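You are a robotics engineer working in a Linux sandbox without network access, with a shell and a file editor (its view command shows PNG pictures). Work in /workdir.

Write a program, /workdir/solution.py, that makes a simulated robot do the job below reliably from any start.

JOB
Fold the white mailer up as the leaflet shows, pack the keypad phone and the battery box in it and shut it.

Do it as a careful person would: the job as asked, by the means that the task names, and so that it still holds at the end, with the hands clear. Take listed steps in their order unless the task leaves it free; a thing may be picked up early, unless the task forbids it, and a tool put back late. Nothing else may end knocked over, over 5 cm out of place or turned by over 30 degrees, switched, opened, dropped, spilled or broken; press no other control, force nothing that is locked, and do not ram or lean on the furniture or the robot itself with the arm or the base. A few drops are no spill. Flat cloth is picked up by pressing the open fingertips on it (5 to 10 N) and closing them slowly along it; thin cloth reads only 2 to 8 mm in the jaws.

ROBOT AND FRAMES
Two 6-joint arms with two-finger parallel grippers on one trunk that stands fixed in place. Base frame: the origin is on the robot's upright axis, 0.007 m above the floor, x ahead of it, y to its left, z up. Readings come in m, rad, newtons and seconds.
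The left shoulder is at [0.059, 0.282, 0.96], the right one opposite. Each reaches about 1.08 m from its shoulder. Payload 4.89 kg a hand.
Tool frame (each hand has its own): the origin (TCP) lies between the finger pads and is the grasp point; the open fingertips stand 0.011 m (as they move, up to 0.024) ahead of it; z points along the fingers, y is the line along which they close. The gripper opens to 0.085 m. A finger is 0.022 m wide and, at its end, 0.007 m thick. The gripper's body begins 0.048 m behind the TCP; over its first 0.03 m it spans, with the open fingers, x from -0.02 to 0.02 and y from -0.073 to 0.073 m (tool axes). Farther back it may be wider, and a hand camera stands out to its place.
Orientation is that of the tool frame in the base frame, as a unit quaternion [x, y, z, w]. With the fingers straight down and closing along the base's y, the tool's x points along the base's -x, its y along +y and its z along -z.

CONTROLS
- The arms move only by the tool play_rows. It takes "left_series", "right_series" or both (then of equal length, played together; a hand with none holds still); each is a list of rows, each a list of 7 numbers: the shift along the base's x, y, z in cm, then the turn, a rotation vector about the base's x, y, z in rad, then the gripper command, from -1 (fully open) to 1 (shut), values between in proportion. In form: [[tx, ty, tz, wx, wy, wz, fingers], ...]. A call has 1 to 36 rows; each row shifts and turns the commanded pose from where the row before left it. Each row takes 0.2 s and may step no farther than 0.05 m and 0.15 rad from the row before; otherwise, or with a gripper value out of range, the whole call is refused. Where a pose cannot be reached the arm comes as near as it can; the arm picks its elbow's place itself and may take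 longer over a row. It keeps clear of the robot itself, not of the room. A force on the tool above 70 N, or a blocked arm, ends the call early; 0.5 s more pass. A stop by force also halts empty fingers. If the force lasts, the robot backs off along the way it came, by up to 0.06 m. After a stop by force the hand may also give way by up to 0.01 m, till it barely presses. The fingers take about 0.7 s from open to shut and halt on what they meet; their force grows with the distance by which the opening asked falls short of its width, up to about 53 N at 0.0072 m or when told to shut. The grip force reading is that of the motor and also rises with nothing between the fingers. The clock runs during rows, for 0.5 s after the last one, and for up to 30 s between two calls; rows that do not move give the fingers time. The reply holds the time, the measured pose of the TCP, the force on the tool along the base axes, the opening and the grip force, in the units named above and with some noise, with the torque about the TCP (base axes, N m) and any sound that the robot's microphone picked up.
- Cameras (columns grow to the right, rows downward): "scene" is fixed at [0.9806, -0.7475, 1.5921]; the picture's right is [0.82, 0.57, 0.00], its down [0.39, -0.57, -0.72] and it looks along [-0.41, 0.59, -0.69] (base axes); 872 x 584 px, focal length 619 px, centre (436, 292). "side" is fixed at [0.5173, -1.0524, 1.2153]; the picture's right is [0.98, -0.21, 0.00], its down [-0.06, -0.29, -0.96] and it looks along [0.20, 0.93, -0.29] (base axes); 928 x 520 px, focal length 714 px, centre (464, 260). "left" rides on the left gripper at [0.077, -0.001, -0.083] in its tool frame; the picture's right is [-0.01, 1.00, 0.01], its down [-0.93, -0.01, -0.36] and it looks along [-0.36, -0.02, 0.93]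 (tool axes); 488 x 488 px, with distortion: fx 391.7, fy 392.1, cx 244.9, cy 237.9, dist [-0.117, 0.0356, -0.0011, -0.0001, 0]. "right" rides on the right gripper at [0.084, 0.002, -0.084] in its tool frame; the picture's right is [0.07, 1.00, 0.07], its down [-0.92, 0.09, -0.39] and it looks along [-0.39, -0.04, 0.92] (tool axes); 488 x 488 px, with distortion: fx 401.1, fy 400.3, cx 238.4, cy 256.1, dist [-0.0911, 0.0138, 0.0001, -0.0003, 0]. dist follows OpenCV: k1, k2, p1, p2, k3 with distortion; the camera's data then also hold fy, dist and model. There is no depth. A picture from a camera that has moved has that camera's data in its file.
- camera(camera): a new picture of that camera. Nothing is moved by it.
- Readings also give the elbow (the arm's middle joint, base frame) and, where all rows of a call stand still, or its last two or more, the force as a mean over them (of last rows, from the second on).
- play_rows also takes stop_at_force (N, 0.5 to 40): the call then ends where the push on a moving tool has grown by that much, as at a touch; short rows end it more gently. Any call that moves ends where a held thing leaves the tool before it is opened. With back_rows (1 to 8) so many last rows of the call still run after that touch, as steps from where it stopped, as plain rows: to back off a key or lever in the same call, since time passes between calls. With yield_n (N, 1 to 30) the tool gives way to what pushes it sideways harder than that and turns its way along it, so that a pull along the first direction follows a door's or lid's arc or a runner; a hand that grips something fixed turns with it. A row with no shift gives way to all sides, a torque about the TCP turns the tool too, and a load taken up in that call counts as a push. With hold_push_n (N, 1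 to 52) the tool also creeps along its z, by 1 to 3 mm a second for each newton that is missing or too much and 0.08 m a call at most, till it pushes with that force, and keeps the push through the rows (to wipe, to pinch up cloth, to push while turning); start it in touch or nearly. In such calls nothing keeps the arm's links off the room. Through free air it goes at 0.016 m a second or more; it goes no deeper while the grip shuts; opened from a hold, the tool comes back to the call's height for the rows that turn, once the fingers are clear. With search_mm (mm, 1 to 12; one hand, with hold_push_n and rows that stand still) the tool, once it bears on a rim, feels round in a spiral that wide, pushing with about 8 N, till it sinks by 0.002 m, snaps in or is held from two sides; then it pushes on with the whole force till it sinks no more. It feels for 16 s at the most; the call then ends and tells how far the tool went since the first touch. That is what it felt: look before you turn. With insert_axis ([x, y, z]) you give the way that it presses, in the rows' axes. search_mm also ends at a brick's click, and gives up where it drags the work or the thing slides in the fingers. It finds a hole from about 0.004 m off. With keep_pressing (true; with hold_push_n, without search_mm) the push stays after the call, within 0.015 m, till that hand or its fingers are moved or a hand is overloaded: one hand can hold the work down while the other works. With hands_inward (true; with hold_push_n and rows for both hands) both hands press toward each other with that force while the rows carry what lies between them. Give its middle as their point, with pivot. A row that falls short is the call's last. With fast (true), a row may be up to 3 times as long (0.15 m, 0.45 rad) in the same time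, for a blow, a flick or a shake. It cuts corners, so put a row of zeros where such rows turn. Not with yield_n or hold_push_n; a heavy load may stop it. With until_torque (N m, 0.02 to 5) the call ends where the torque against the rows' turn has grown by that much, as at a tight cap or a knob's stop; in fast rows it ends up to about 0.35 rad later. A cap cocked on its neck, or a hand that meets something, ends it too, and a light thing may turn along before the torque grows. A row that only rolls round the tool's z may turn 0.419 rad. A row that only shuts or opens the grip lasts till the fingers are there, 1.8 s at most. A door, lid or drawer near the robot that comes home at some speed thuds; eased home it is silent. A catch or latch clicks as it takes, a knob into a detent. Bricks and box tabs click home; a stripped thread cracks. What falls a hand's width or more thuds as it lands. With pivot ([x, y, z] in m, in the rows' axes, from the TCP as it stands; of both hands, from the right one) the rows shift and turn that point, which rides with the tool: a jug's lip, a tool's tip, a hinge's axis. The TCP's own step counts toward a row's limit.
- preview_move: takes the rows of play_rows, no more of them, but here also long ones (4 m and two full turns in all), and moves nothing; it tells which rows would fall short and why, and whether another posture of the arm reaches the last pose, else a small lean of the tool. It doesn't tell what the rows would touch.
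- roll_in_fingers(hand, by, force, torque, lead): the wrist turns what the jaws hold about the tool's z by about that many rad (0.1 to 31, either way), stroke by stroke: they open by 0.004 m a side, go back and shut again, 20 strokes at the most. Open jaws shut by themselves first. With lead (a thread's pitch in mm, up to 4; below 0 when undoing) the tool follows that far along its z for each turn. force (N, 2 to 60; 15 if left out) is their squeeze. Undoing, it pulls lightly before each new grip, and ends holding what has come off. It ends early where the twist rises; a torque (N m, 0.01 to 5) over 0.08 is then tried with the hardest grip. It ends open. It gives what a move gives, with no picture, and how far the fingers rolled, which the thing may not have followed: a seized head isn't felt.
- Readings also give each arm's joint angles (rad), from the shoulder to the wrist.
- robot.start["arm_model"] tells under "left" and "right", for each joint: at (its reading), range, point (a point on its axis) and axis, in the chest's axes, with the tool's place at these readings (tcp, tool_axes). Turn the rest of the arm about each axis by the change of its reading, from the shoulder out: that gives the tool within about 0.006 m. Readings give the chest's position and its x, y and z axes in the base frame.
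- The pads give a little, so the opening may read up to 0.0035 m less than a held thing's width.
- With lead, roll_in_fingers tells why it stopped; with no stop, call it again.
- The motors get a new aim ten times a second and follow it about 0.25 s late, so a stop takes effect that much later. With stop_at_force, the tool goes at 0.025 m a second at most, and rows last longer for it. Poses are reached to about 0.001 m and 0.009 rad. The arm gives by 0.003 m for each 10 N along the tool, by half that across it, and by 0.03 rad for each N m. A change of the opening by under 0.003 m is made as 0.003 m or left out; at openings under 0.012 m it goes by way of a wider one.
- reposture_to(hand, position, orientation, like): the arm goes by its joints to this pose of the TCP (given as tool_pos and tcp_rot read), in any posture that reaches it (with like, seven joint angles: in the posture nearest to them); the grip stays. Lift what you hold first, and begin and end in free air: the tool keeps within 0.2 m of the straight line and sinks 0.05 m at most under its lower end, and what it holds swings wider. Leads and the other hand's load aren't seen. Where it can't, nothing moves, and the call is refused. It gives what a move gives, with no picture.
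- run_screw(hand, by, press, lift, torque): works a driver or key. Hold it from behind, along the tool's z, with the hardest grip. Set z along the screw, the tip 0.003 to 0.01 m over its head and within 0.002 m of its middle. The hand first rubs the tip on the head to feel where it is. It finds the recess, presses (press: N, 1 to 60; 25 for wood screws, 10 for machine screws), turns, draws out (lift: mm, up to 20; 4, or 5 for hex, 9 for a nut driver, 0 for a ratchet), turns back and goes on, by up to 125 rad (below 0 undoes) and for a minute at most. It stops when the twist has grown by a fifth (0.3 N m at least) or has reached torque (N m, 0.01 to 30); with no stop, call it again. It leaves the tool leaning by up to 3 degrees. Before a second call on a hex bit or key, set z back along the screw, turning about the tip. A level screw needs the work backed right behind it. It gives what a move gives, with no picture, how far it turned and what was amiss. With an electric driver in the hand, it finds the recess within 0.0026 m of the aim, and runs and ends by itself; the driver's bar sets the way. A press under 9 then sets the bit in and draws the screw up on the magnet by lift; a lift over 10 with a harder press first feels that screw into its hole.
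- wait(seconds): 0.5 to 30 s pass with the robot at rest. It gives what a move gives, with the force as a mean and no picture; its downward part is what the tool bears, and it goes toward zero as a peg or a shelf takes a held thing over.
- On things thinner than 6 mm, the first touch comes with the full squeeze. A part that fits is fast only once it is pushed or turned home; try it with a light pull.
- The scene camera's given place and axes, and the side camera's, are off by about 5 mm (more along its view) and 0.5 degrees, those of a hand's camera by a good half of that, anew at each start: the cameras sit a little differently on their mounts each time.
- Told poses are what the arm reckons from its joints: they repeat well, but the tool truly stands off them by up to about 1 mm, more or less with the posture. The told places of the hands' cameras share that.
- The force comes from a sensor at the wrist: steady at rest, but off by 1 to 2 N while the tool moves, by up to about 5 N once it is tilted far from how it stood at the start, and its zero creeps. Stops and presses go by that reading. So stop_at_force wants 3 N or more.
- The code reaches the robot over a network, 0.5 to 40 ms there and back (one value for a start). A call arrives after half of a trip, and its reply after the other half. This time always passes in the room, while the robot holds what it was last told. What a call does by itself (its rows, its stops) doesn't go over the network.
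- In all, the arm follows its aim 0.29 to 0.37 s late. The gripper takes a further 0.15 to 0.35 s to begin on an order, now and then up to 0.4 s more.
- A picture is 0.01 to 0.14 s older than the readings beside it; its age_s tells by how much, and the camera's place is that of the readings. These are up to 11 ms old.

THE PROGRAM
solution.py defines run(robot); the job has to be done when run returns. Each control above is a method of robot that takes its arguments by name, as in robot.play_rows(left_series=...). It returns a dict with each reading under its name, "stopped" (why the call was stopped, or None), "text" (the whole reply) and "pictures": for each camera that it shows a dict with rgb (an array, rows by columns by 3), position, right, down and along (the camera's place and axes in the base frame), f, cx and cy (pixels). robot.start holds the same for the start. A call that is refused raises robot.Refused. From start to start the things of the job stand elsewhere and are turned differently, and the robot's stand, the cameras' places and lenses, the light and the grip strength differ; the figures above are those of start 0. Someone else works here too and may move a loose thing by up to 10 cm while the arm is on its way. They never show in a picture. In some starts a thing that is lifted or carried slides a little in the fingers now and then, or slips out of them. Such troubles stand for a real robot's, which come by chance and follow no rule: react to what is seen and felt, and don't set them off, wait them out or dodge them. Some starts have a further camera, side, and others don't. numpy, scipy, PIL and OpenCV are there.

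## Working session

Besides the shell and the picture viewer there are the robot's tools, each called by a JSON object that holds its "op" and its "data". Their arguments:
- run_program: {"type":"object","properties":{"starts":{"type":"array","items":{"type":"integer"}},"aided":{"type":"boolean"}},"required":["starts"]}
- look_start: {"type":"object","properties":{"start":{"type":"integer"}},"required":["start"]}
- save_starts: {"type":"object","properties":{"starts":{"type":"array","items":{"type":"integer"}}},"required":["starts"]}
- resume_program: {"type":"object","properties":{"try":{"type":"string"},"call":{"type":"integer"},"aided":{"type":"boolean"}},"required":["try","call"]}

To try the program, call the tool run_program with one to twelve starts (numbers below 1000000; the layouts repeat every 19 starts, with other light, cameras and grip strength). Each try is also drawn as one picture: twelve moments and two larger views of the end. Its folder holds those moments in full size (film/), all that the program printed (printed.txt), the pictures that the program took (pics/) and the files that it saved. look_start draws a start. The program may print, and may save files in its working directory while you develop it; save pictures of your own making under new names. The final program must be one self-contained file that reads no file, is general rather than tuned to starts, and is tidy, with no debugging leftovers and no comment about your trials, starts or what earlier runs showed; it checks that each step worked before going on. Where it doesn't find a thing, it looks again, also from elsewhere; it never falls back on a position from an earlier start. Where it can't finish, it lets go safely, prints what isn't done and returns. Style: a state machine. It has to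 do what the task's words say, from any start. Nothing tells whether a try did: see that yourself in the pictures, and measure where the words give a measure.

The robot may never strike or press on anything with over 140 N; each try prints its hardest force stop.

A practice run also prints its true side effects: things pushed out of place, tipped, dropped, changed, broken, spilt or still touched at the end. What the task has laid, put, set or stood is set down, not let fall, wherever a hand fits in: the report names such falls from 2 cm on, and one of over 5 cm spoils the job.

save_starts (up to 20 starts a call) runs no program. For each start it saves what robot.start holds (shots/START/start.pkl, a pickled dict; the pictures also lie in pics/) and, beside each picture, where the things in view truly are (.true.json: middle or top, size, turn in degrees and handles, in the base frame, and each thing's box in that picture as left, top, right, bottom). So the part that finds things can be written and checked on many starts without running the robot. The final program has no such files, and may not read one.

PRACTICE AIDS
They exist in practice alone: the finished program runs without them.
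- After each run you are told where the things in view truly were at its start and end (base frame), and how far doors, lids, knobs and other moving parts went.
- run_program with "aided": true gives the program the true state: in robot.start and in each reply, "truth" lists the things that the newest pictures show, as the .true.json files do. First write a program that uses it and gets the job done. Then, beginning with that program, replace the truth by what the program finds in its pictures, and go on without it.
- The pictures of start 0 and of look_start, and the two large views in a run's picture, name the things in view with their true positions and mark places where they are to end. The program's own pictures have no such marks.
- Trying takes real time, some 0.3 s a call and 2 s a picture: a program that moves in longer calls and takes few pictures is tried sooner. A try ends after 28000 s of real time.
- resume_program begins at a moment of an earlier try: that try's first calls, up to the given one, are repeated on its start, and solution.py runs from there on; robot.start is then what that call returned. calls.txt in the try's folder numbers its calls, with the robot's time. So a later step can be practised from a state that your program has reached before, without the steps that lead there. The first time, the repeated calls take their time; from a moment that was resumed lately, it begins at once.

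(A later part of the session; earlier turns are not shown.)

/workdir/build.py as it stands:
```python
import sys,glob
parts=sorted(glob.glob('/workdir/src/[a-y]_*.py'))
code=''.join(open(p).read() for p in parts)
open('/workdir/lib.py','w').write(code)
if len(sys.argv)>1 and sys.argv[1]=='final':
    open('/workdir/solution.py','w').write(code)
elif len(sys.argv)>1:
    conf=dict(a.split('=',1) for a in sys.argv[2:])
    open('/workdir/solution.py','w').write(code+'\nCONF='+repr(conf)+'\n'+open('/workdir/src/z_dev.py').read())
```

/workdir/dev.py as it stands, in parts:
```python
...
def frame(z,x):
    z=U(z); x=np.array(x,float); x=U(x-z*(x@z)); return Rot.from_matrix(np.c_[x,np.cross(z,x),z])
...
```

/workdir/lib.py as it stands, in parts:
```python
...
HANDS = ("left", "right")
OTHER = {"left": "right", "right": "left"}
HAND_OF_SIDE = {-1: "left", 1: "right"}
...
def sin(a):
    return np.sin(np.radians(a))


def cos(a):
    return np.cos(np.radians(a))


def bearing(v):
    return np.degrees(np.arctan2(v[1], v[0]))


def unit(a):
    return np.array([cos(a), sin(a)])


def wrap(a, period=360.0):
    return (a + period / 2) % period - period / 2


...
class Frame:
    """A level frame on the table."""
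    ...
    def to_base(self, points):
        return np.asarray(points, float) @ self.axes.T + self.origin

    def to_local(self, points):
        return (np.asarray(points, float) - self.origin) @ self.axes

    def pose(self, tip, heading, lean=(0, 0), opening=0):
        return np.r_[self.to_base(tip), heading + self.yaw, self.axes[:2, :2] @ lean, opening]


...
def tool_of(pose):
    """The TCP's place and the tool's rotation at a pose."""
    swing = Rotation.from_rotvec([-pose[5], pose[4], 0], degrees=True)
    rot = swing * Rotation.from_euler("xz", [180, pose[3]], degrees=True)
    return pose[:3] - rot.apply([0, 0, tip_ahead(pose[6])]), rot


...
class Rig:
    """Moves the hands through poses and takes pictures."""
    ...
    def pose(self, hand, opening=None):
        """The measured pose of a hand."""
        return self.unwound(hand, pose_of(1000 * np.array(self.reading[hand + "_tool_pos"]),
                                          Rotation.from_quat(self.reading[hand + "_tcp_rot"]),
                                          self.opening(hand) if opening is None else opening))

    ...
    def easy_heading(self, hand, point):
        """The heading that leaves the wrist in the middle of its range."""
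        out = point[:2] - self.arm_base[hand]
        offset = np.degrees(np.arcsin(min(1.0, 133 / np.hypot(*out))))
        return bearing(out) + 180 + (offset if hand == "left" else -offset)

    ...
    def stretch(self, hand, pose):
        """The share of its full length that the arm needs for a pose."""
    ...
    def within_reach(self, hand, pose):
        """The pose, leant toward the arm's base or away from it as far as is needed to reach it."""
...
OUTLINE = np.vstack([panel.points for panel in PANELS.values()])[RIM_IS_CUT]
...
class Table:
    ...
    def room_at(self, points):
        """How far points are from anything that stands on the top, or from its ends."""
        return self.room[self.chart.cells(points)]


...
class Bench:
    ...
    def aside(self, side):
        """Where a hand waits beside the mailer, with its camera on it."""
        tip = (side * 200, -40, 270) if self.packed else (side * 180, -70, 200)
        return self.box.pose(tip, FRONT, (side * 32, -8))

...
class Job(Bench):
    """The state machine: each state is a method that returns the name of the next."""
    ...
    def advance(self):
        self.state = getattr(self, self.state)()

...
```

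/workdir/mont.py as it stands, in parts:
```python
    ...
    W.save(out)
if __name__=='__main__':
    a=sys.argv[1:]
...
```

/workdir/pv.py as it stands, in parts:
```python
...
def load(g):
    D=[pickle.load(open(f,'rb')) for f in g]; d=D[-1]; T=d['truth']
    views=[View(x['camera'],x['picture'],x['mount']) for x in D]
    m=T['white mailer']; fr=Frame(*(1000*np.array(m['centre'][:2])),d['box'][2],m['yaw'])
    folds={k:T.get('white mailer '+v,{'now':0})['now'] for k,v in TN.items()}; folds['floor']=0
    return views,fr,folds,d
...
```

```bash
cd /workdir; ls; ls runs | tail -12; cat mk_lay.py t_plan.py pv.py t_scan.py
```

```text
__pycache__
build.py
dev.py
ed.py
exp.py
geo.py
lay.pkl
lay.py
lg
lib.py
mk_lay.py
mont.py
pics
pv.py
runs
shots
solution.py
src
src_edge
start0
t1.py
t2.py
t_blank.py
t_plan.py
t_scan.py
t_table.py
v
vis.py
035_start15
036_start15
037_start15
038_start15
039_start15
040_start15
041_start6
041_start9
042_start6
043_start6
044_start6
045_start6
from lib import *
import pickle,json
out={}
for i in range(19):
    s=pickle.load(open(f'shots/{i}/start.pkl','rb'))
    V={c:View(c,s['pictures'][c],np.zeros(6)) for c in s['pictures']}
    f,sup=find_blank(V['scene'],(660,720,780))
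    vs=[V['scene'],V['side']]
    f,_,sup=fit_mailer(vs,f,{},reaches=(25,16,8,4,2),height=True,mounts=[v.mount for v in vs])
    tb=Table(vs,f); T={}
    for c in V: T.update({t['name']:t for t in (lambda j:j if isinstance(j,list) else j['things'])(json.load(open(f'shots/{i}/pics/000_{c}.true.json')))})
    items={k:Item(Frame(*1000*np.array(T[n]['centre'][:2]),f.origin[2],T[n]['yaw']+90),1000*T[n]['size'][1],1000*T[n]['size'][0]) for k,n in(('phone','keypad phone'),('battery box','battery box'))}
    s['pictures']={c:None for c in s['pictures']}
    out[i]=dict(start=s,box=f,table=tb,items=items)
    print(i,f"normal {tb.edge.yaw+90:.0f} dist {-tb.edge.to_local((0,0,0))[1]:.0f} z {f.origin[2]:.0f} chest {s['chest position'][2]} blank {f.origin[:2].round()} depth {tb.edge.to_local(f.origin)[1]:.0f} yaw {wrap(f.yaw-tb.edge.yaw):.0f}")
pickle.dump(out,open('lay.pkl','wb'))
print(s['arm_model']['left'])
from lib import *
import pickle,json,time,glob
from PIL import Image
ims=[]
for i in range(19):
    s=pickle.load(open(f'shots/{i}/start.pkl','rb')); t=time.time()
    V={c:View(c,s['pictures'][c],np.zeros(6)) for c in s['pictures']}
    f,sup=find_blank(V['scene'],(660,720,780))
    vs=[V['scene'],V['side']]
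    f,_,sup=fit_mailer(vs,f,{},reaches=(25,16,8,4,2),height=True,mounts=[v.mount for v in vs])
    tb=Table(vs,f); e=tb.edge
    items=[next((it for v in vs if (it:=find_item(v,n,f.origin[2],lambda p:e.to_local(p)[1]>0 and tb.room_at(p)>0))),None) for n in ITEM_LENGTHS]
    items=[x for x in items if x]
    base={'left':np.array([60,420.]),'right':np.array([60,-420.])}
    legs=plan_slide(f,tb,items,base)
    ch=Chart((150,-900),(1250,700),f.origin[2],4.5); c=np.uint8(ch.draw(vs[0])[0]); mk=tb.room_at(ch.points)==0; c[mk]=c[mk]//3
    px=lambda P:np.int32((P[:,:2]-ch.low)/ch.cell)
    msg=''
    if legs:
        for cage,fr in legs:
            for q in fr[::2]:
                for p in px(q.to_base(np.c_[RIM[::4],0*RIM[::4,0]])): c[min(p[1],c.shape[0]-1),min(p[0],c.shape[1]-1)]=(0,200,255)
        g=legs[-1][1][-1]
        for p in px(g.to_base(np.c_[RIM,0*RIM[:,0]])): cv2.circle(c,tuple(map(int,p)),1,(255,0,0),-1)
        W=working_outline()
        msg=f"{[len(fr) for _,fr in legs]} goal {g.origin[:2].astype(int)} clear {min(it.distance(q.to_base(np.c_[RIM,0*RIM[:,0]])).min() for it in items for _,fr in legs for q in fr):.0f} work {min(it.distance(g.to_base(np.c_[W,0*W[:,0]])).min() for it in items):.0f} reach {[int(np.linalg.norm(g.to_base((0,y,0))[:2]-base[h])) for y in(110,275) for h in HANDS]}"
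    print(i,f'{sup:.2f} {tb.clarity:.2f} {e.yaw+90:.0f}',len(items),msg,f'{time.time()-t:.1f}s')
    ims.append(np.rot90(c)[:,::-1])
ims.append(ims[0]*0)
Image.fromarray(np.vstack([np.hstack(ims[k:k+5]) for k in range(0,20,5)])).save('v/o.png')
"""helpers for saved looks"""
from lib import *
import pickle,glob,sys
from PIL import Image
np.set_printoptions(suppress=True,precision=1,linewidth=200)
TN={'front':'front wall','back':'back wall','lid':'lid','flap':'tuck flap'}
for s,n in((-1,'left'),(1,'right')):
    for k,v in(('front ear','front ear'),('back ear','back ear'),('outer','outer wall'),('top','wall top'),('inner','inner wall'),('wing','lid wing')): TN[k,s]=n+' '+v
def groups(run):
    out=[];last=-9
    for f in sorted(glob.glob(f'/workdir/runs/{run}/v[0-9]*.pk')):
        n=int(f.split('/v')[-1][:3])
        if n!=last+1: out.append([])
        out[-1].append(f); last=n
    return out
def load(g):
    D=[pickle.load(open(f,'rb')) for f in g]; d=D[-1]; T=d['truth']
    views=[View(x['camera'],x['picture'],x['mount']) for x in D]
    m=T['white mailer']; fr=Frame(*(1000*np.array(m['centre'][:2])),d['box'][2],m['yaw'])
    folds={k:T.get('white mailer '+v,{'now':0})['now'] for k,v in TN.items()}; folds['floor']=0
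    return views,fr,folds,d
def overlay(v,fr,folds,col=(255,0,0),im=None):
    im=np.uint8(v.rgb).copy() if im is None else im; P=rim_seen_from(v.eye,fr,folds)[0]; px=v.project(P)
    for p in np.int32(np.round(px[v.shows(px)&in_sight(v.eye,fr,folds)])): im[p[1],p[0]]=col
    return im
def crop(v,fr,im,half=110,size=488):
    c=np.int32(v.project(fr.to_base((0,30,60)))); im=np.pad(im,((300,300),(300,300),(0,0)))
    return cv2.resize(im[c[1]+300-half:c[1]+300+half,c[0]+300-half:c[0]+300+half],(size,size))
def sheet(ims,cols,size=400):
    ims=[cv2.resize(i,(size,size),interpolation=cv2.INTER_AREA) for i in ims]; ims+=[ims[0]*0]*(-len(ims)%cols)
    Image.fromarray(np.vstack([np.hstack(ims[k:k+cols]) for k in range(0,len(ims),cols)])).save('/workdir/v/o.png')
from pv import *
import time
FREE={'lift_front':['front'],'raise_back':['front','back'],'fold_front':['front'],'fold_back':['front','back'],'fold_ears':['front','back']+[(w+' ear',s) for w in('front','back') for s in(-1,1)],'roll_side':['lid',('outer',-1),('outer',1)],'pack':['lid'],'fold_wing':['lid',('wing',-1),('wing',1)],'fold_flap':['lid','flap'],'press_lid':['lid','flap']}
rng=np.random.default_rng(0)
for run in sys.argv[1:]:
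  for g in groups(run):
    views,tf,folds,d=load(g)
    if d['state'] not in FREE or views[0].camera in HANDS: continue
    views=[v for v in views if v.camera!='side']; fr=Frame(*d['box']); free=FREE[d['state']]
    t=time.time(); f0={**folds,**{k:d['folds'][k] for k in free}}
    p,f,sup=follow_mailer(views,fr,f0,free); t1=time.time()
    p2,f2,sup2=follow_mailer(views,Frame(*(fr.origin+np.r_[rng.uniform(-70,70,2),0]),fr.yaw+rng.uniform(-20,20)),f0,free)
    print(g[0][-13:-9],d['state'],tf.to_local(p.origin)[:2],f'{wrap(p.yaw-tf.yaw):.1f} sup {sup:.2f}',' '.join(f"{k if isinstance(k,str) else k[0][:7]+'-+'[k[1]>0]}:{f[k]:.0f}/{folds[k]:.0f}" for k in free),f'{t1-t:.1f}s | moved {np.linalg.norm(p2.origin-p.origin):.0f} {sup2:.2f} {time.time()-t1:.1f}s')
```

View /workdir/start0/pics/000_scene.png

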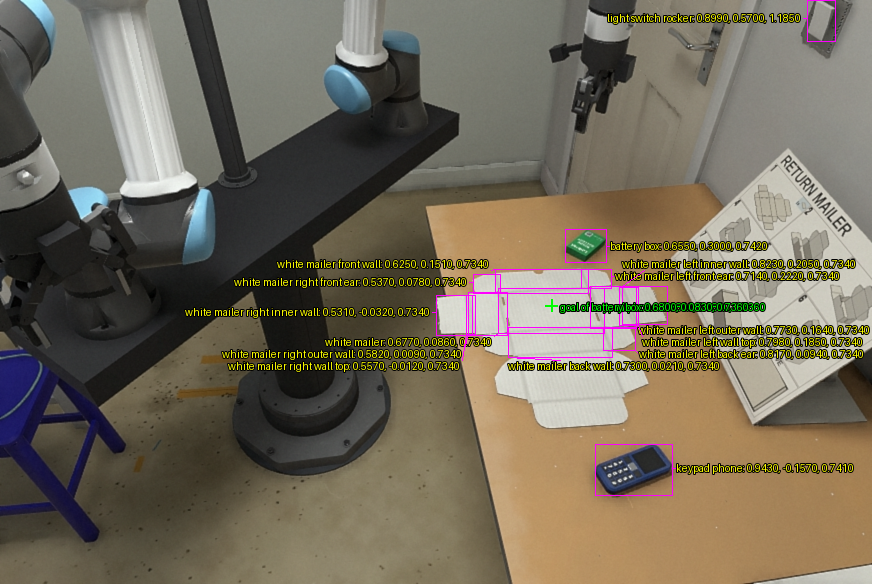

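```bash
cd /workdir && python3 build.py && cat > maps.py <<'E'
from lib import *
import pickle,sys
from PIL import Image
import __main__
L=pickle.load(open('lay.pkl','rb'))
class R:
    def __init__(s,st): s.start=st
LOW=np.array([0,-950.]); CELL=4.5; N=(280,370)
def px(P):
    P=np.asarray(P)[...,:2]; c=(P-LOW)/CELL
    return np.int32(np.round(np.stack([N[1]-c[...,1],N[0]-c[...,0]],-1)))
def blank(im,fr,col,step=1):
    for p in px(fr.to_base(np.c_[OUTLINE[::step],0*OUTLINE[::step,0]])): cv2.circle(im,tuple(map(int,p)),0,col,-1)
def item(im,it,col):
    cv2.fillPoly(im,[px(it.frame.to_base([(a*it.length/2,b*it.width/2,0) for a,b in((1,1),(1,-1),(-1,-1),(-1,1))]))],col)
def base(i):
    l=L[i]; tb=l['table']
    r,c=np.mgrid[:N[0],:N[1]]; P=np.stack([LOW[0]+(N[0]-r)*CELL,LOW[1]+(N[1]-c)*CELL,0*r],-1)
    im=np.zeros((*N,3),np.uint8)+40
    im[(tb.room_at(P)>0)&(tb.edge.to_local(P)[...,1]>0)]=(150,120,80); im[tb.edge.to_local(P)[...,1]<=0]=(90,90,90)
    im[(P[...,0]<160)&(abs(P[...,1])<520)]=0
    blank(im,l['box'],(255,255,255)); item(im,l['items']['phone'],(0,0,255)); item(im,l['items']['battery box'],(0,200,0))
    rig=Rig(R(l['start']))
    for h in HANDS:
        for rad in(330,880): cv2.circle(im,tuple(map(int,px(rig.arm_base[h]))),int(rad/CELL),(120,120,160),1)
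    cv2.putText(im,str(i),(3,20),0,0.7,(255,255,0),2); im[-1]=255; im[:,-1]=255
    return im,rig
def save(ims,cols=5):
    ims=ims+[ims[0]*0]*(-len(ims)%cols)
    Image.fromarray(np.vstack([np.hstack(ims[k:k+cols]) for k in range(0,len(ims),cols)])).save('v/o.png')
if __name__=='__main__':
    save([base(i)[0] for i in range(19)]); print(base(0)[1].arm_base)
E
python3 maps.py
```

```text
{'left': array([ 60. , 420.1]), 'right': array([  60. , -419.9])}
```

View /workdir/v/o.png

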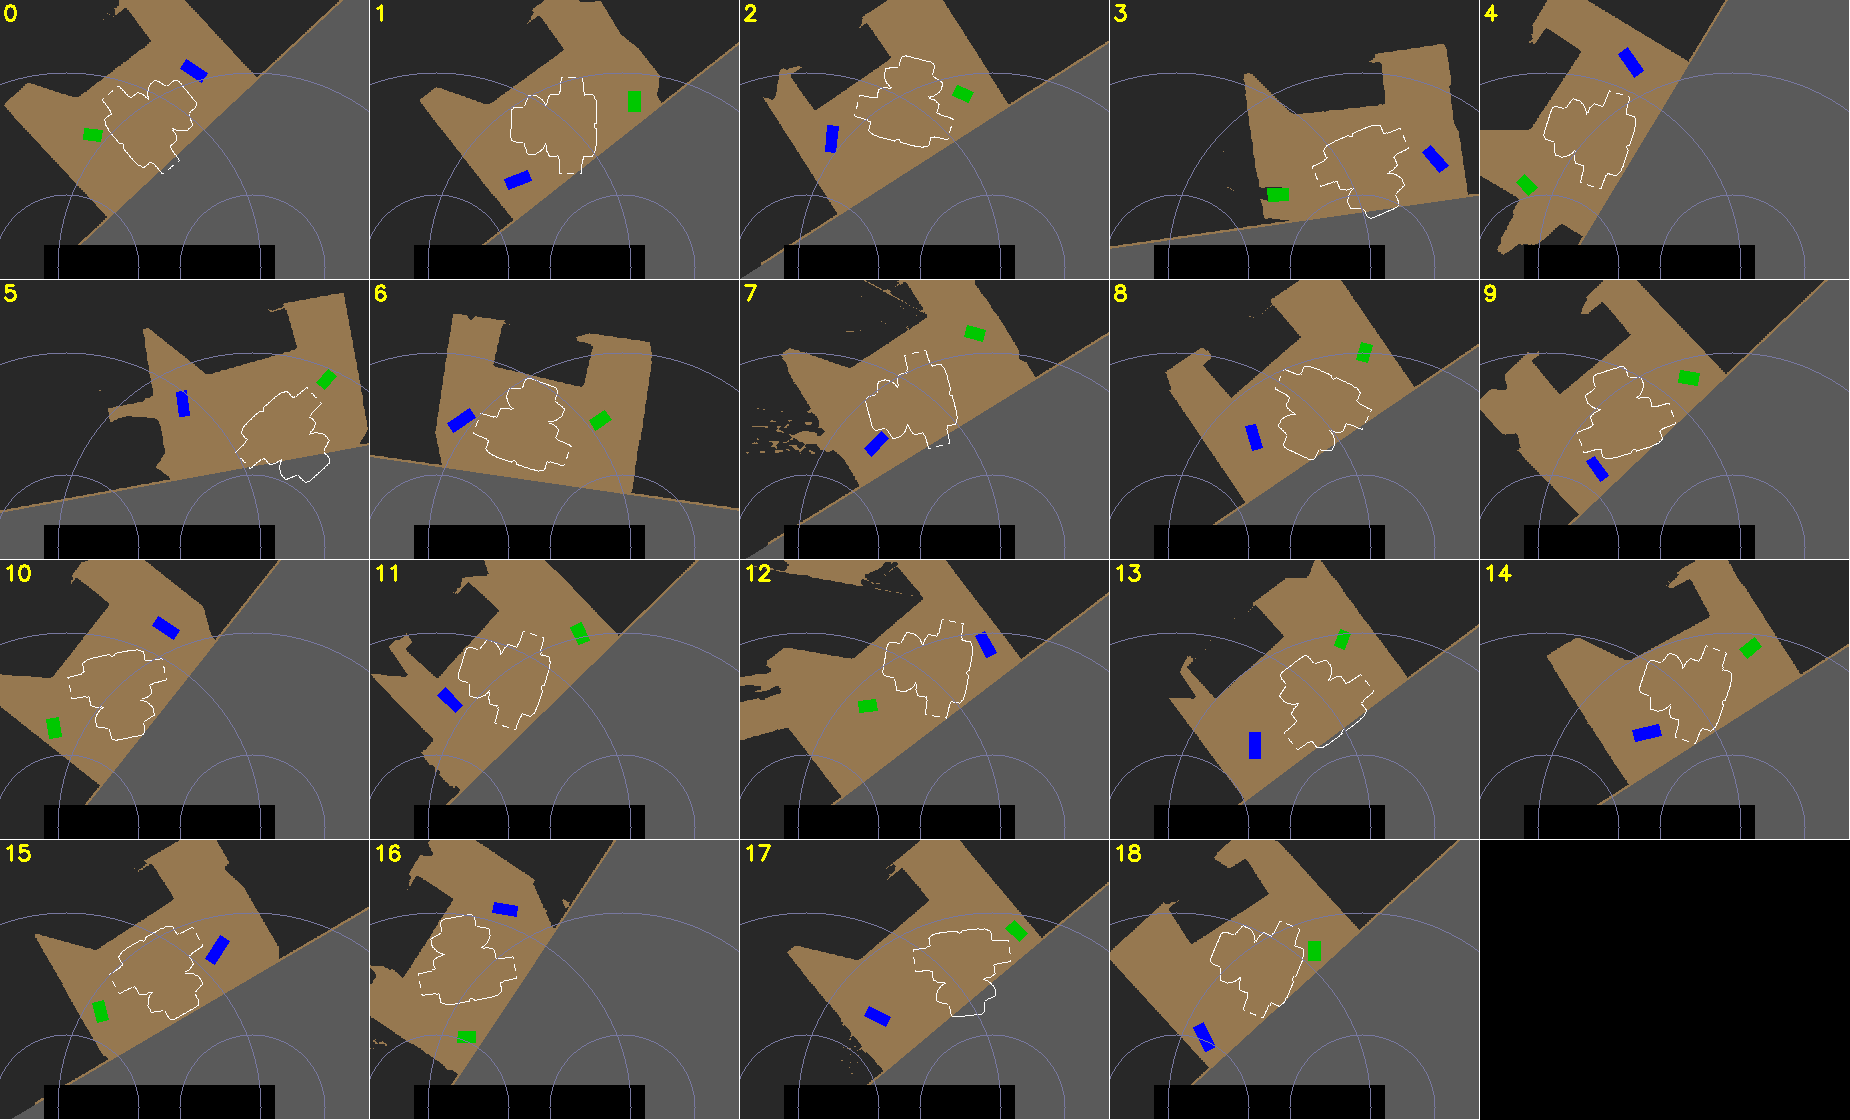

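```bash
cd /workdir && python3 -c "
import pickle
s=pickle.load(open('shots/0/start.pkl','rb'))
for h in('left','right'):
  for k,v in s['arm_model'][h].items(): print(h,k,v)
print([l for l in s['text'].split('\n') if 'allow' in l])
"; cat geo.py | head -60; grep -h 'reach' runs/04[1-5]*/log.txt | head
```

```text
left at [0.00524, 0.18727, 0.0, 1.62612, 1.81462, 1.57062, 0.00506]
left range [[-2.96706, 2.96706], [-1.65806, 1.95477], [0.0, 0.0], [0.03491, 2.86234], [-1.15192, 4.76475], [-2.96706, 2.96706], [-3.05433, 3.05433]]
left point [[0.06, 0.42, 0.0], [0.0593, 0.282, 0.0], [0.0593, 0.282, 0.0], [0.1391, 0.4126, 0.4176], [0.5196, 0.4106, 0.3234], [0.519, 0.2836, 0.3234], [0.6191, 0.2831, 0.2235]]
left axis [[0.0, 0.0, -1.0], [0.0052, 1.0, 0.0], [0.0, 0.0, 0.0], [0.0052, 1.0, 0.0], [-0.0052, -1.0, 0.0], [1.0, -0.0052, 0.0012], [-0.0012, 0.0001, 1.0]]
left slides [False, False, False, False, False, False, False]
left tcp [0.6193, 0.2831, 0.0815]
left tool_axes [[-1.0, 0.0001, -0.0012], [0.0001, 1.0, -0.0001], [0.0012, -0.0001, -1.0]]
right at [-0.76952, -0.30875, 0.0, 1.86209, 1.55509, 1.57115, -0.76986]
right range [[-2.96706, 2.96706], [-1.65806, 1.95477], [0.0, 0.0], [0.03491, 2.86234], [-1.15192, 4.76475], [-2.96706, 2.96706], [-3.05433, 3.05433]]
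right point [[0.06, -0.42, 0.0], [0.156, -0.3209, 0.0], [0.156, -0.3209, 0.0], [-0.0279, -0.3251, 0.4049], [0.2536, -0.5978, 0.4117], [0.342, -0.5066, 0.4117], [0.4139, -0.5763, 0.3119]]
right axis [[0.0, 0.0, 1.0], [0.6958, 0.7183, 0.0], [0.0, 0.0, 0.0], [0.6958, 0.7183, 0.0], [-0.6958, -0.7183, 0.0], [-0.7183, 0.6958, -0.0017], [0.001, -0.0014, -1.0]]
right slides [False, False, False, False, False, False, False]
right tcp [0.414, -0.5765, 0.1699]
right tool_axes [[-1.0, -0.0004, -0.001], [-0.0004, 1.0, -0.0014], [0.001, -0.0014, -1.0]]
[]
"""offline clearance checker: gripper vs panels (mailer frame)"""
from lib import *
np.set_printoptions(suppress=True,precision=1,linewidth=200)
O=Frame(0,0,0,0)
def profile(w):
    P={0:[(0,5),(5.9,6.5),(6,12),(36,12),(45,28),(88,61),(105,42),(118,38)],40:[(0,25),(5.9,26.5),(6,32),(36,32),(46,51),(97,67),(112,42),(118,38)],85:[(0,47.5),(5.9,49),(6,54.5),(36,54.5),(47,74),(103,68),(112,42),(118,38)]}
    a,b=(0,40) if w<40 else (40,85); t=(w-a)/(b-a)
    out=(1-t)*np.array(P[a])+t*np.array(P[b])
    return np.vstack([out,[(118,-1),(np.interp(w,[0,85],[73,61]),-1),(np.interp(w,[0,85],[73,61]),12),(37,w/2),(0,w/2)]])
def sdpoly(p,V):
    a=V; e=np.roll(V,-1,0)-V; d=p[:,None]-a
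    t=np.clip((d*e).sum(-1)/((e*e).sum(-1)+1e-9),0,1); dist=np.linalg.norm(d-t[...,None]*e,axis=-1).min(1)
    c=((a[:,1]>p[:,None,1])!=((a+e)[:,1]>p[:,None,1]))&(d[...,0]<e[:,0]*d[...,1]/(e[:,1]+1e-12))
    return np.where(c.sum(1)%2,-dist,dist)
def comb(*q):
    q=np.stack(q); return np.linalg.norm(np.maximum(q,0),axis=0)+np.minimum(q.max(0),0)
def sd(pose,pts):
    l=(pts-pose[:3])@tool_of(pose)[1].as_matrix(); x,y,h=l[:,0],np.abs(l[:,1]),-l[:,2]
    k=24-tip_ahead(pose[6]); H=h+k
    f=comb(sdpoly(np.c_[h,y],profile(pose[6])),np.abs(x)-np.interp(h,[36,38,59,61],[11,14,14,19.5]))
    body=comb(np.hypot(x,y)-38,118-H); box=comb(-57-x,x,y-22,105-H,H-148); cam=comb(x-100,-x,y-22,105-H,H-145)
    return np.min([f,body,box,cam],0),h
GR={n:(lambda g:g[p.covers(g)])(np.vstack([np.mgrid[-220:221:2,-114:272:2].reshape(2,-1).T.astype(float),p.points])) for n,p in PANELS.items()}
def nm(n): return n if isinstance(n,str) else n[0]+'-+'[n[1]>0]
def check(pose,folds,lim=8):
    pl=fold_panels(O,folds); out={}
    for n in PANELS:
        rot,sh=pl[n]; pts=np.c_[GR[n],np.full(len(GR[n]),1.5)]@rot.T+sh
        d,h=sd(pose,pts); i=d.argmin()
        if d[i]-1.5<lim: out[n]=(d[i]-1.5,h[i])
    return out
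def show(tag,pose,folds,lim=8):
    print(tag,pose,' '.join(f'{nm(n)}:{d:.0f}@h{h:.0f}' for n,(d,h) in check(pose,folds,lim).items()))
CL=np.mgrid[-60:102:5,-76:77:5,0:260:5].reshape(3,-1).T.astype(float)
def cloud(pose):
    pts=pose[:3]+(CL*(1,1,-1))@tool_of(pose)[1].as_matrix().T; return pts[sd(pose,pts)[0]<0.5]
def hands(a,b): return sd(a,cloud(b))[0].min()
#30 t51 bear_down R(4,-6,101) e(0,0,0) F(1,-3,1) box(0,-1,2 0/0) right hand out of reach, approached as far as the arm can: row 14 (row 14: the arm would meet the other arm; short by 0.03 m and 0.087 rad)
go_both:727 < go:723 < bear_down:942 < hold:773 < lift_front:1264 < advance:974 < run:1354 Trouble('a hand did not get through: out of reach')
```

```bash
cd /workdir && cat > arms.py <<'E'
"""offline two-arm model: record the sequence's poses in the mailer frame, judge working places"""
from lib import *
import pickle,sys
np.set_printoptions(suppress=True,precision=1,linewidth=250)
S=pickle.load(open('lay.pkl','rb'))[0]['start']
class R:
    start=S
rig=Rig(R)
def links(hand,pose):
    tcp,rot=tool_of(pose); up=rot.apply([0,0,-1]); W=tcp+242*up
    out=np.r_[unit(rig.easy_heading(hand,W)-180),0]; lat=np.cross([0,0,1],out)*(1 if hand=='left' else -1)
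    a5=np.cross(lat,up); a5*=np.sign(a5@out)/np.linalg.norm(a5)
    P4=W-100*a5; P3=P4+127*lat; B=np.r_[rig.arm_base[hand],rig.shoulder_height]
    d=np.array([(P3-B)@out,P3[2]-B[2]]); D=min(np.hypot(*d),816.9)
    a=bearing(d)+np.degrees(np.arccos(np.clip((425**2+D*D-392**2)/(850*D),-1,1))); E=B+425*(cos(a)*out+sin(a)*np.array([0,0,1]))
    cam=tcp+rot.apply([80,0,-100])
    return [('upper',B-138*lat,E-138*lat,58),('elbow',E-170*lat,E,58),('fore',E-7*lat,P3,42),('w1',P3+20*lat,P4,42),('w2',P4-20*a5,W,42),('tool',W+20*up,tcp+70*up,42),('cam',cam,cam,25),('fing',tcp+70*up,tcp-10*up,14)]
def seg(a,b,c,d):
    P=np.linspace(a,b,14); r=d-c; t=np.clip((P-c)@r/(r@r+1e-9),0,1); return np.linalg.norm(P-c-t[:,None]*r,axis=1).min()
def record():
    import lib
    rec=[]; job=Job(R); job.box=Frame(0,0,0,0); g=job.rig
    g.within_reach=lambda h,p:p.copy(); g.pose=lambda h,o=None:g.aim[h].copy(); g.force=lambda h:np.ones(3)*2; g.wait=lambda s:0; g.opening=lambda h:6
    def mv(ways,**k):
        for i in range(max(map(len,ways.values()))):
            for h,w in ways.items(): g.aim[h]=w[min(i,len(w)-1)]
            rec.append((job.state,dict(g.aim)))
        return True
    g.move_hands=mv; job.observe=lambda *a:0; job.feel_top=lambda h,p:0; job.nearer_side=lambda p:1; lib.print=lambda *a:0
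    g.aim={h:job.aside(s) for s,h in HAND_OF_SIDE.items()}
    job.pack=lambda:(job.packed.append(1),'fold_wing')[1]; job.state='lift_front'
    while job.state: job.advance()
    return rec
def mirror(rec): return [(s,{OTHER[h]:np.r_[-p[0],p[1:3],180-p[3],-p[4],p[5:]] for h,p in a.items()}) for s,a in rec]
def thin(rec):
    out=[]
    for s,a in rec:
        k=np.concatenate([tool_of(a[h])[0]+tool_of(a[h])[1].apply([40,0,-242]) for h in HANDS])
        if all(np.abs(k-o[2]).max()>25 for o in out): out.append((s,a,k))
    return [o[:2] for o in out]
def judge(rec,fr):
    lean=(0,''); gap=(999,''); own=(999,''); twist=(0,'')
    for s,a in rec:
        Ls={}
        for h,p in a.items():
            q=fr.pose(p[:3],p[3],p[4:6],p[6]); r=rig.within_reach(h,q); Ls[h]=L=links(h,r)
            if p[2]<195: lean=max(lean,(np.hypot(*(r-q)[4:6]),s+h[0]+'-+'[int(rig.stretch(h,q)>.5)]))
            twist=max(twist,(abs(wrap(r[3]-rig.easy_heading(h,L[5][1]))),s+h[0]))
            own=min(own,*[(seg(*L[i][1:3],*L[0][1:3])-L[i][3]-58,s+h[0]+L[i][0]) for i in(4,5,6)])
        gap=min(gap,*[(seg(x[1],x[2],y[1],y[2])-x[3]-y[3],f'{s}:{x[0]}/{y[0]}') for x in Ls['left'] for y in Ls['right'] if not(x[0] in('tool','cam','fing') and y[0] in('tool','cam','fing'))])
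    return lean,gap,own,twist
if __name__=='__main__':
    r=thin(record()); print(len(r))
    for x,y,yaw in [(551,33,-110),(520,0,-90),(600,0,-90),(680,0,-90),(600,100,-90),(600,100,-105),(600,100,-120),(655,155,-120),(655,155,-105),(600,0,-110),(600,0,-130),(560,150,-100),(560,150,-115),(560,220,-120),(600,100,-70),(700,80,-110)]:
        for n,q in(('R',r),('L',mirror(r))): print(x,y,yaw,n,' | '.join(f'{a:.0f} {b}' for a,b in judge(q,Frame(x,y,735,yaw))))
E
time python3 arms.py
```

```text
202
551 33 -110 R 0 tuck_flapr+ | 45 lift_front:w2/tool | 85 fold_frontlw2 | 103 fold_flapl
551 33 -110 L 0 tuck_flapr- | 58 roll_side:w2/cam | 95 raise_backlw2 | 98 fold_earsl
520 0 -90 R 0 tuck_flapr+ | 58 roll_side:cam/w2 | 64 roll_siderw2 | 79 fold_flapl
520 0 -90 L 0 tuck_flapr- | 58 roll_side:w2/cam | 64 roll_siderw2 | 79 fold_flapr
600 0 -90 R 0 tuck_flapr+ | 58 roll_side:cam/w2 | 122 roll_siderw2 | 80 fold_flapl
600 0 -90 L 0 tuck_flapr+ | 58 roll_side:w2/cam | 122 roll_siderw2 | 80 fold_flapr
680 0 -90 R 2 fold_flapr+ | 58 roll_side:cam/w2 | 179 roll_siderw2 | 81 fold_flapl
680 0 -90 L 3 fold_flapl+ | 58 roll_side:w2/cam | 179 roll_siderw2 | 81 fold_flapr
600 100 -90 R 0 tuck_flapr+ | 58 roll_side:cam/w2 | 77 roll_sidelw2 | 91 fold_flapl
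600 100 -90 L 0 tuck_flapr+ | 58 roll_side:w2/cam | 77 roll_sidelw2 | 86 fold_earsl
600 100 -105 R 0 tuck_flapr+ | 40 lift_front:w2/tool | 85 fold_frontlw2 | 105 fold_flapl
600 100 -105 L 0 tuck_flapr+ | 58 roll_side:w2/cam | 94 raise_backlw2 | 101 fold_earsl
600 100 -120 R 1 fold_wingl+ | 12 lift_front:w2/tool | 95 fold_frontlw2 | 119 fold_flapl
600 100 -120 L 8 fold_backl+ | 43 roll_side:w2/tool | 95 raise_backlw2 | 117 fold_flapl
655 155 -120 R 12 fold_wingl+ | 3 lift_front:w2/tool | 130 fold_frontlw2 | 124 fold_flapl
655 155 -120 L 19 fold_backl+ | 31 roll_side:w2/tool | 127 raise_backlw2 | 124 fold_flapl
655 155 -105 R 5 tuck_flapr+ | 28 lift_front:w2/tool | 108 fold_frontlw2 | 110 fold_flapl
655 155 -105 L 5 fold_backl+ | 57 roll_side:w2/cam | 114 raise_backlw2 | 106 fold_earsl
600 0 -110 R 0 tuck_flapr+ | 48 lift_front:w2/tool | 135 roll_siderw2 | 101 fold_flapl
600 0 -110 L 1 fold_backl+ | 58 roll_side:w2/cam | 135 roll_siderw2 | 96 fold_earsl
600 0 -130 R 14 fold_wingl+ | 11 lift_front:w2/tool | 116 fold_earsrw2 | 119 fold_flapl
600 0 -130 L 22 fold_backl+ | 41 roll_side:w2/tool | 116 fold_earsrw2 | 118 fold_flapl
560 150 -100 R 10 fold_frontl- | 40 lift_front:w2/tool | 52 fold_frontlw2 | 106 fold_flapl
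560 150 -100 L 8 raise_backl- | 58 roll_side:w2/cam | 56 raise_backlw2 | 101 fold_earsl
560 150 -115 R 8 fold_frontl- | 13 lift_front:w2/tool | 53 fold_frontlw2 | 120 fold_flapl
560 150 -115 L 8 raise_backl- | 26 fold_front:upper/tool | 53 raise_backlw2 | 117 fold_flapl
560 220 -120 R 6 fold_frontl- | -6 lift_front:w2/tool | 50 fold_frontlw2 | 131 fold_flapl
560 220 -120 L 8 raise_backl- | -2 fold_front:upper/tool | 52 raise_backlw2 | 133 fold_flapl
600 100 -70 R 8 fold_flapr+ | 58 roll_side:cam/w2 | 75 roll_sidelw2 | 88 fold_earsr
600 100 -70 L 5 fold_wingr+ | 58 roll_side:w2/cam | 75 roll_sidelw2 | 92 fold_flapr
700 80 -110 R 12 fold_wingl+ | 31 lift_front:w2/tool | 172 fold_frontlw2 | 108 fold_flapl
700 80 -110 L 20 fold_backl+ | 57 roll_side:w2/cam | 177 raise_backlw2 | 104 fold_earsl
real	0m14.626s
user	0m12.681s
sys	0m0.197s
```

```bash
cd /workdir && cat > /tmp/t.py <<'E'
from arms import *
L=pickle.load(open('lay.pkl','rb'))
r=thin(record()); r=[x for x in r if x[0]=='lift_front']
b=L[9]['box']; print(b.origin,b.yaw,judge(mirror(r),b)[1])
for i,l in L.items():
    for n,it in l['items'].items():
        sp={h:np.linalg.norm(it.frame.origin[:2]-rig.arm_base[h]) for h in HANDS}
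        if min(sp.values())>860 or min(sp.values())<380:
            o=[]
            for h in HANDS:
                c=[(np.hypot(*(rig.within_reach(h,p)-p)[4:6]),abs(a)) for a in range(-45,46,3) for p in [it.frame.pose((0,0,4),0,(a,0),70)]]
                o.append(np.array(min(c)))
            print(i,n,np.array(list(sp.values())),o)
E
PYTHONPATH=. python3 /tmp/t.py
```

```text
Traceback (most recent call last):
  File "/tmp/t.py", line 1, in <module>
    from arms import *
  File "/workdir/arms.py", line 2, in <module>
    from lib import *
  File "/workdir/lib.py", line 5, in <module>
    import cv2
ModuleNotFoundError: No module named 'cv2'
```

```bash
cd /workdir && echo $PYTHONPATH; cp /tmp/t.py t_.py; python3 t_.py
```

```text
[596.4  58.  737.8] 287.63124242431905 (np.float64(62.42582145824085), 'lift_front:tool/w2')
0 phone [1054.9  921.3] [array([45., 42.]), array([0., 9.])]
4 phone [ 997.1 1028.5] [array([14.5, 33. ]), array([ 0., 39.])]
7 battery box [1223.9  963.4] [array([45., 45.]), array([ 5.5, 45. ])]
8 battery box [1217.9  875. ] [array([45., 45.]), array([0., 0.])]
10 phone [1003.6  978.1] [array([27.5,  9. ]), array([ 0., 24.])]
11 battery box [1085.7  891.9] [array([45.,  0.]), array([0., 0.])]
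16 phone [ 941.2 1033.1] [array([ 7.5, 24. ]), array([19.5, 36. ])]
16 battery box [345.3 768.8] [array([0., 0.]), array([0., 0.])]
18 phone [340.4 777.6] [array([0., 0.]), array([0., 0.])]
```

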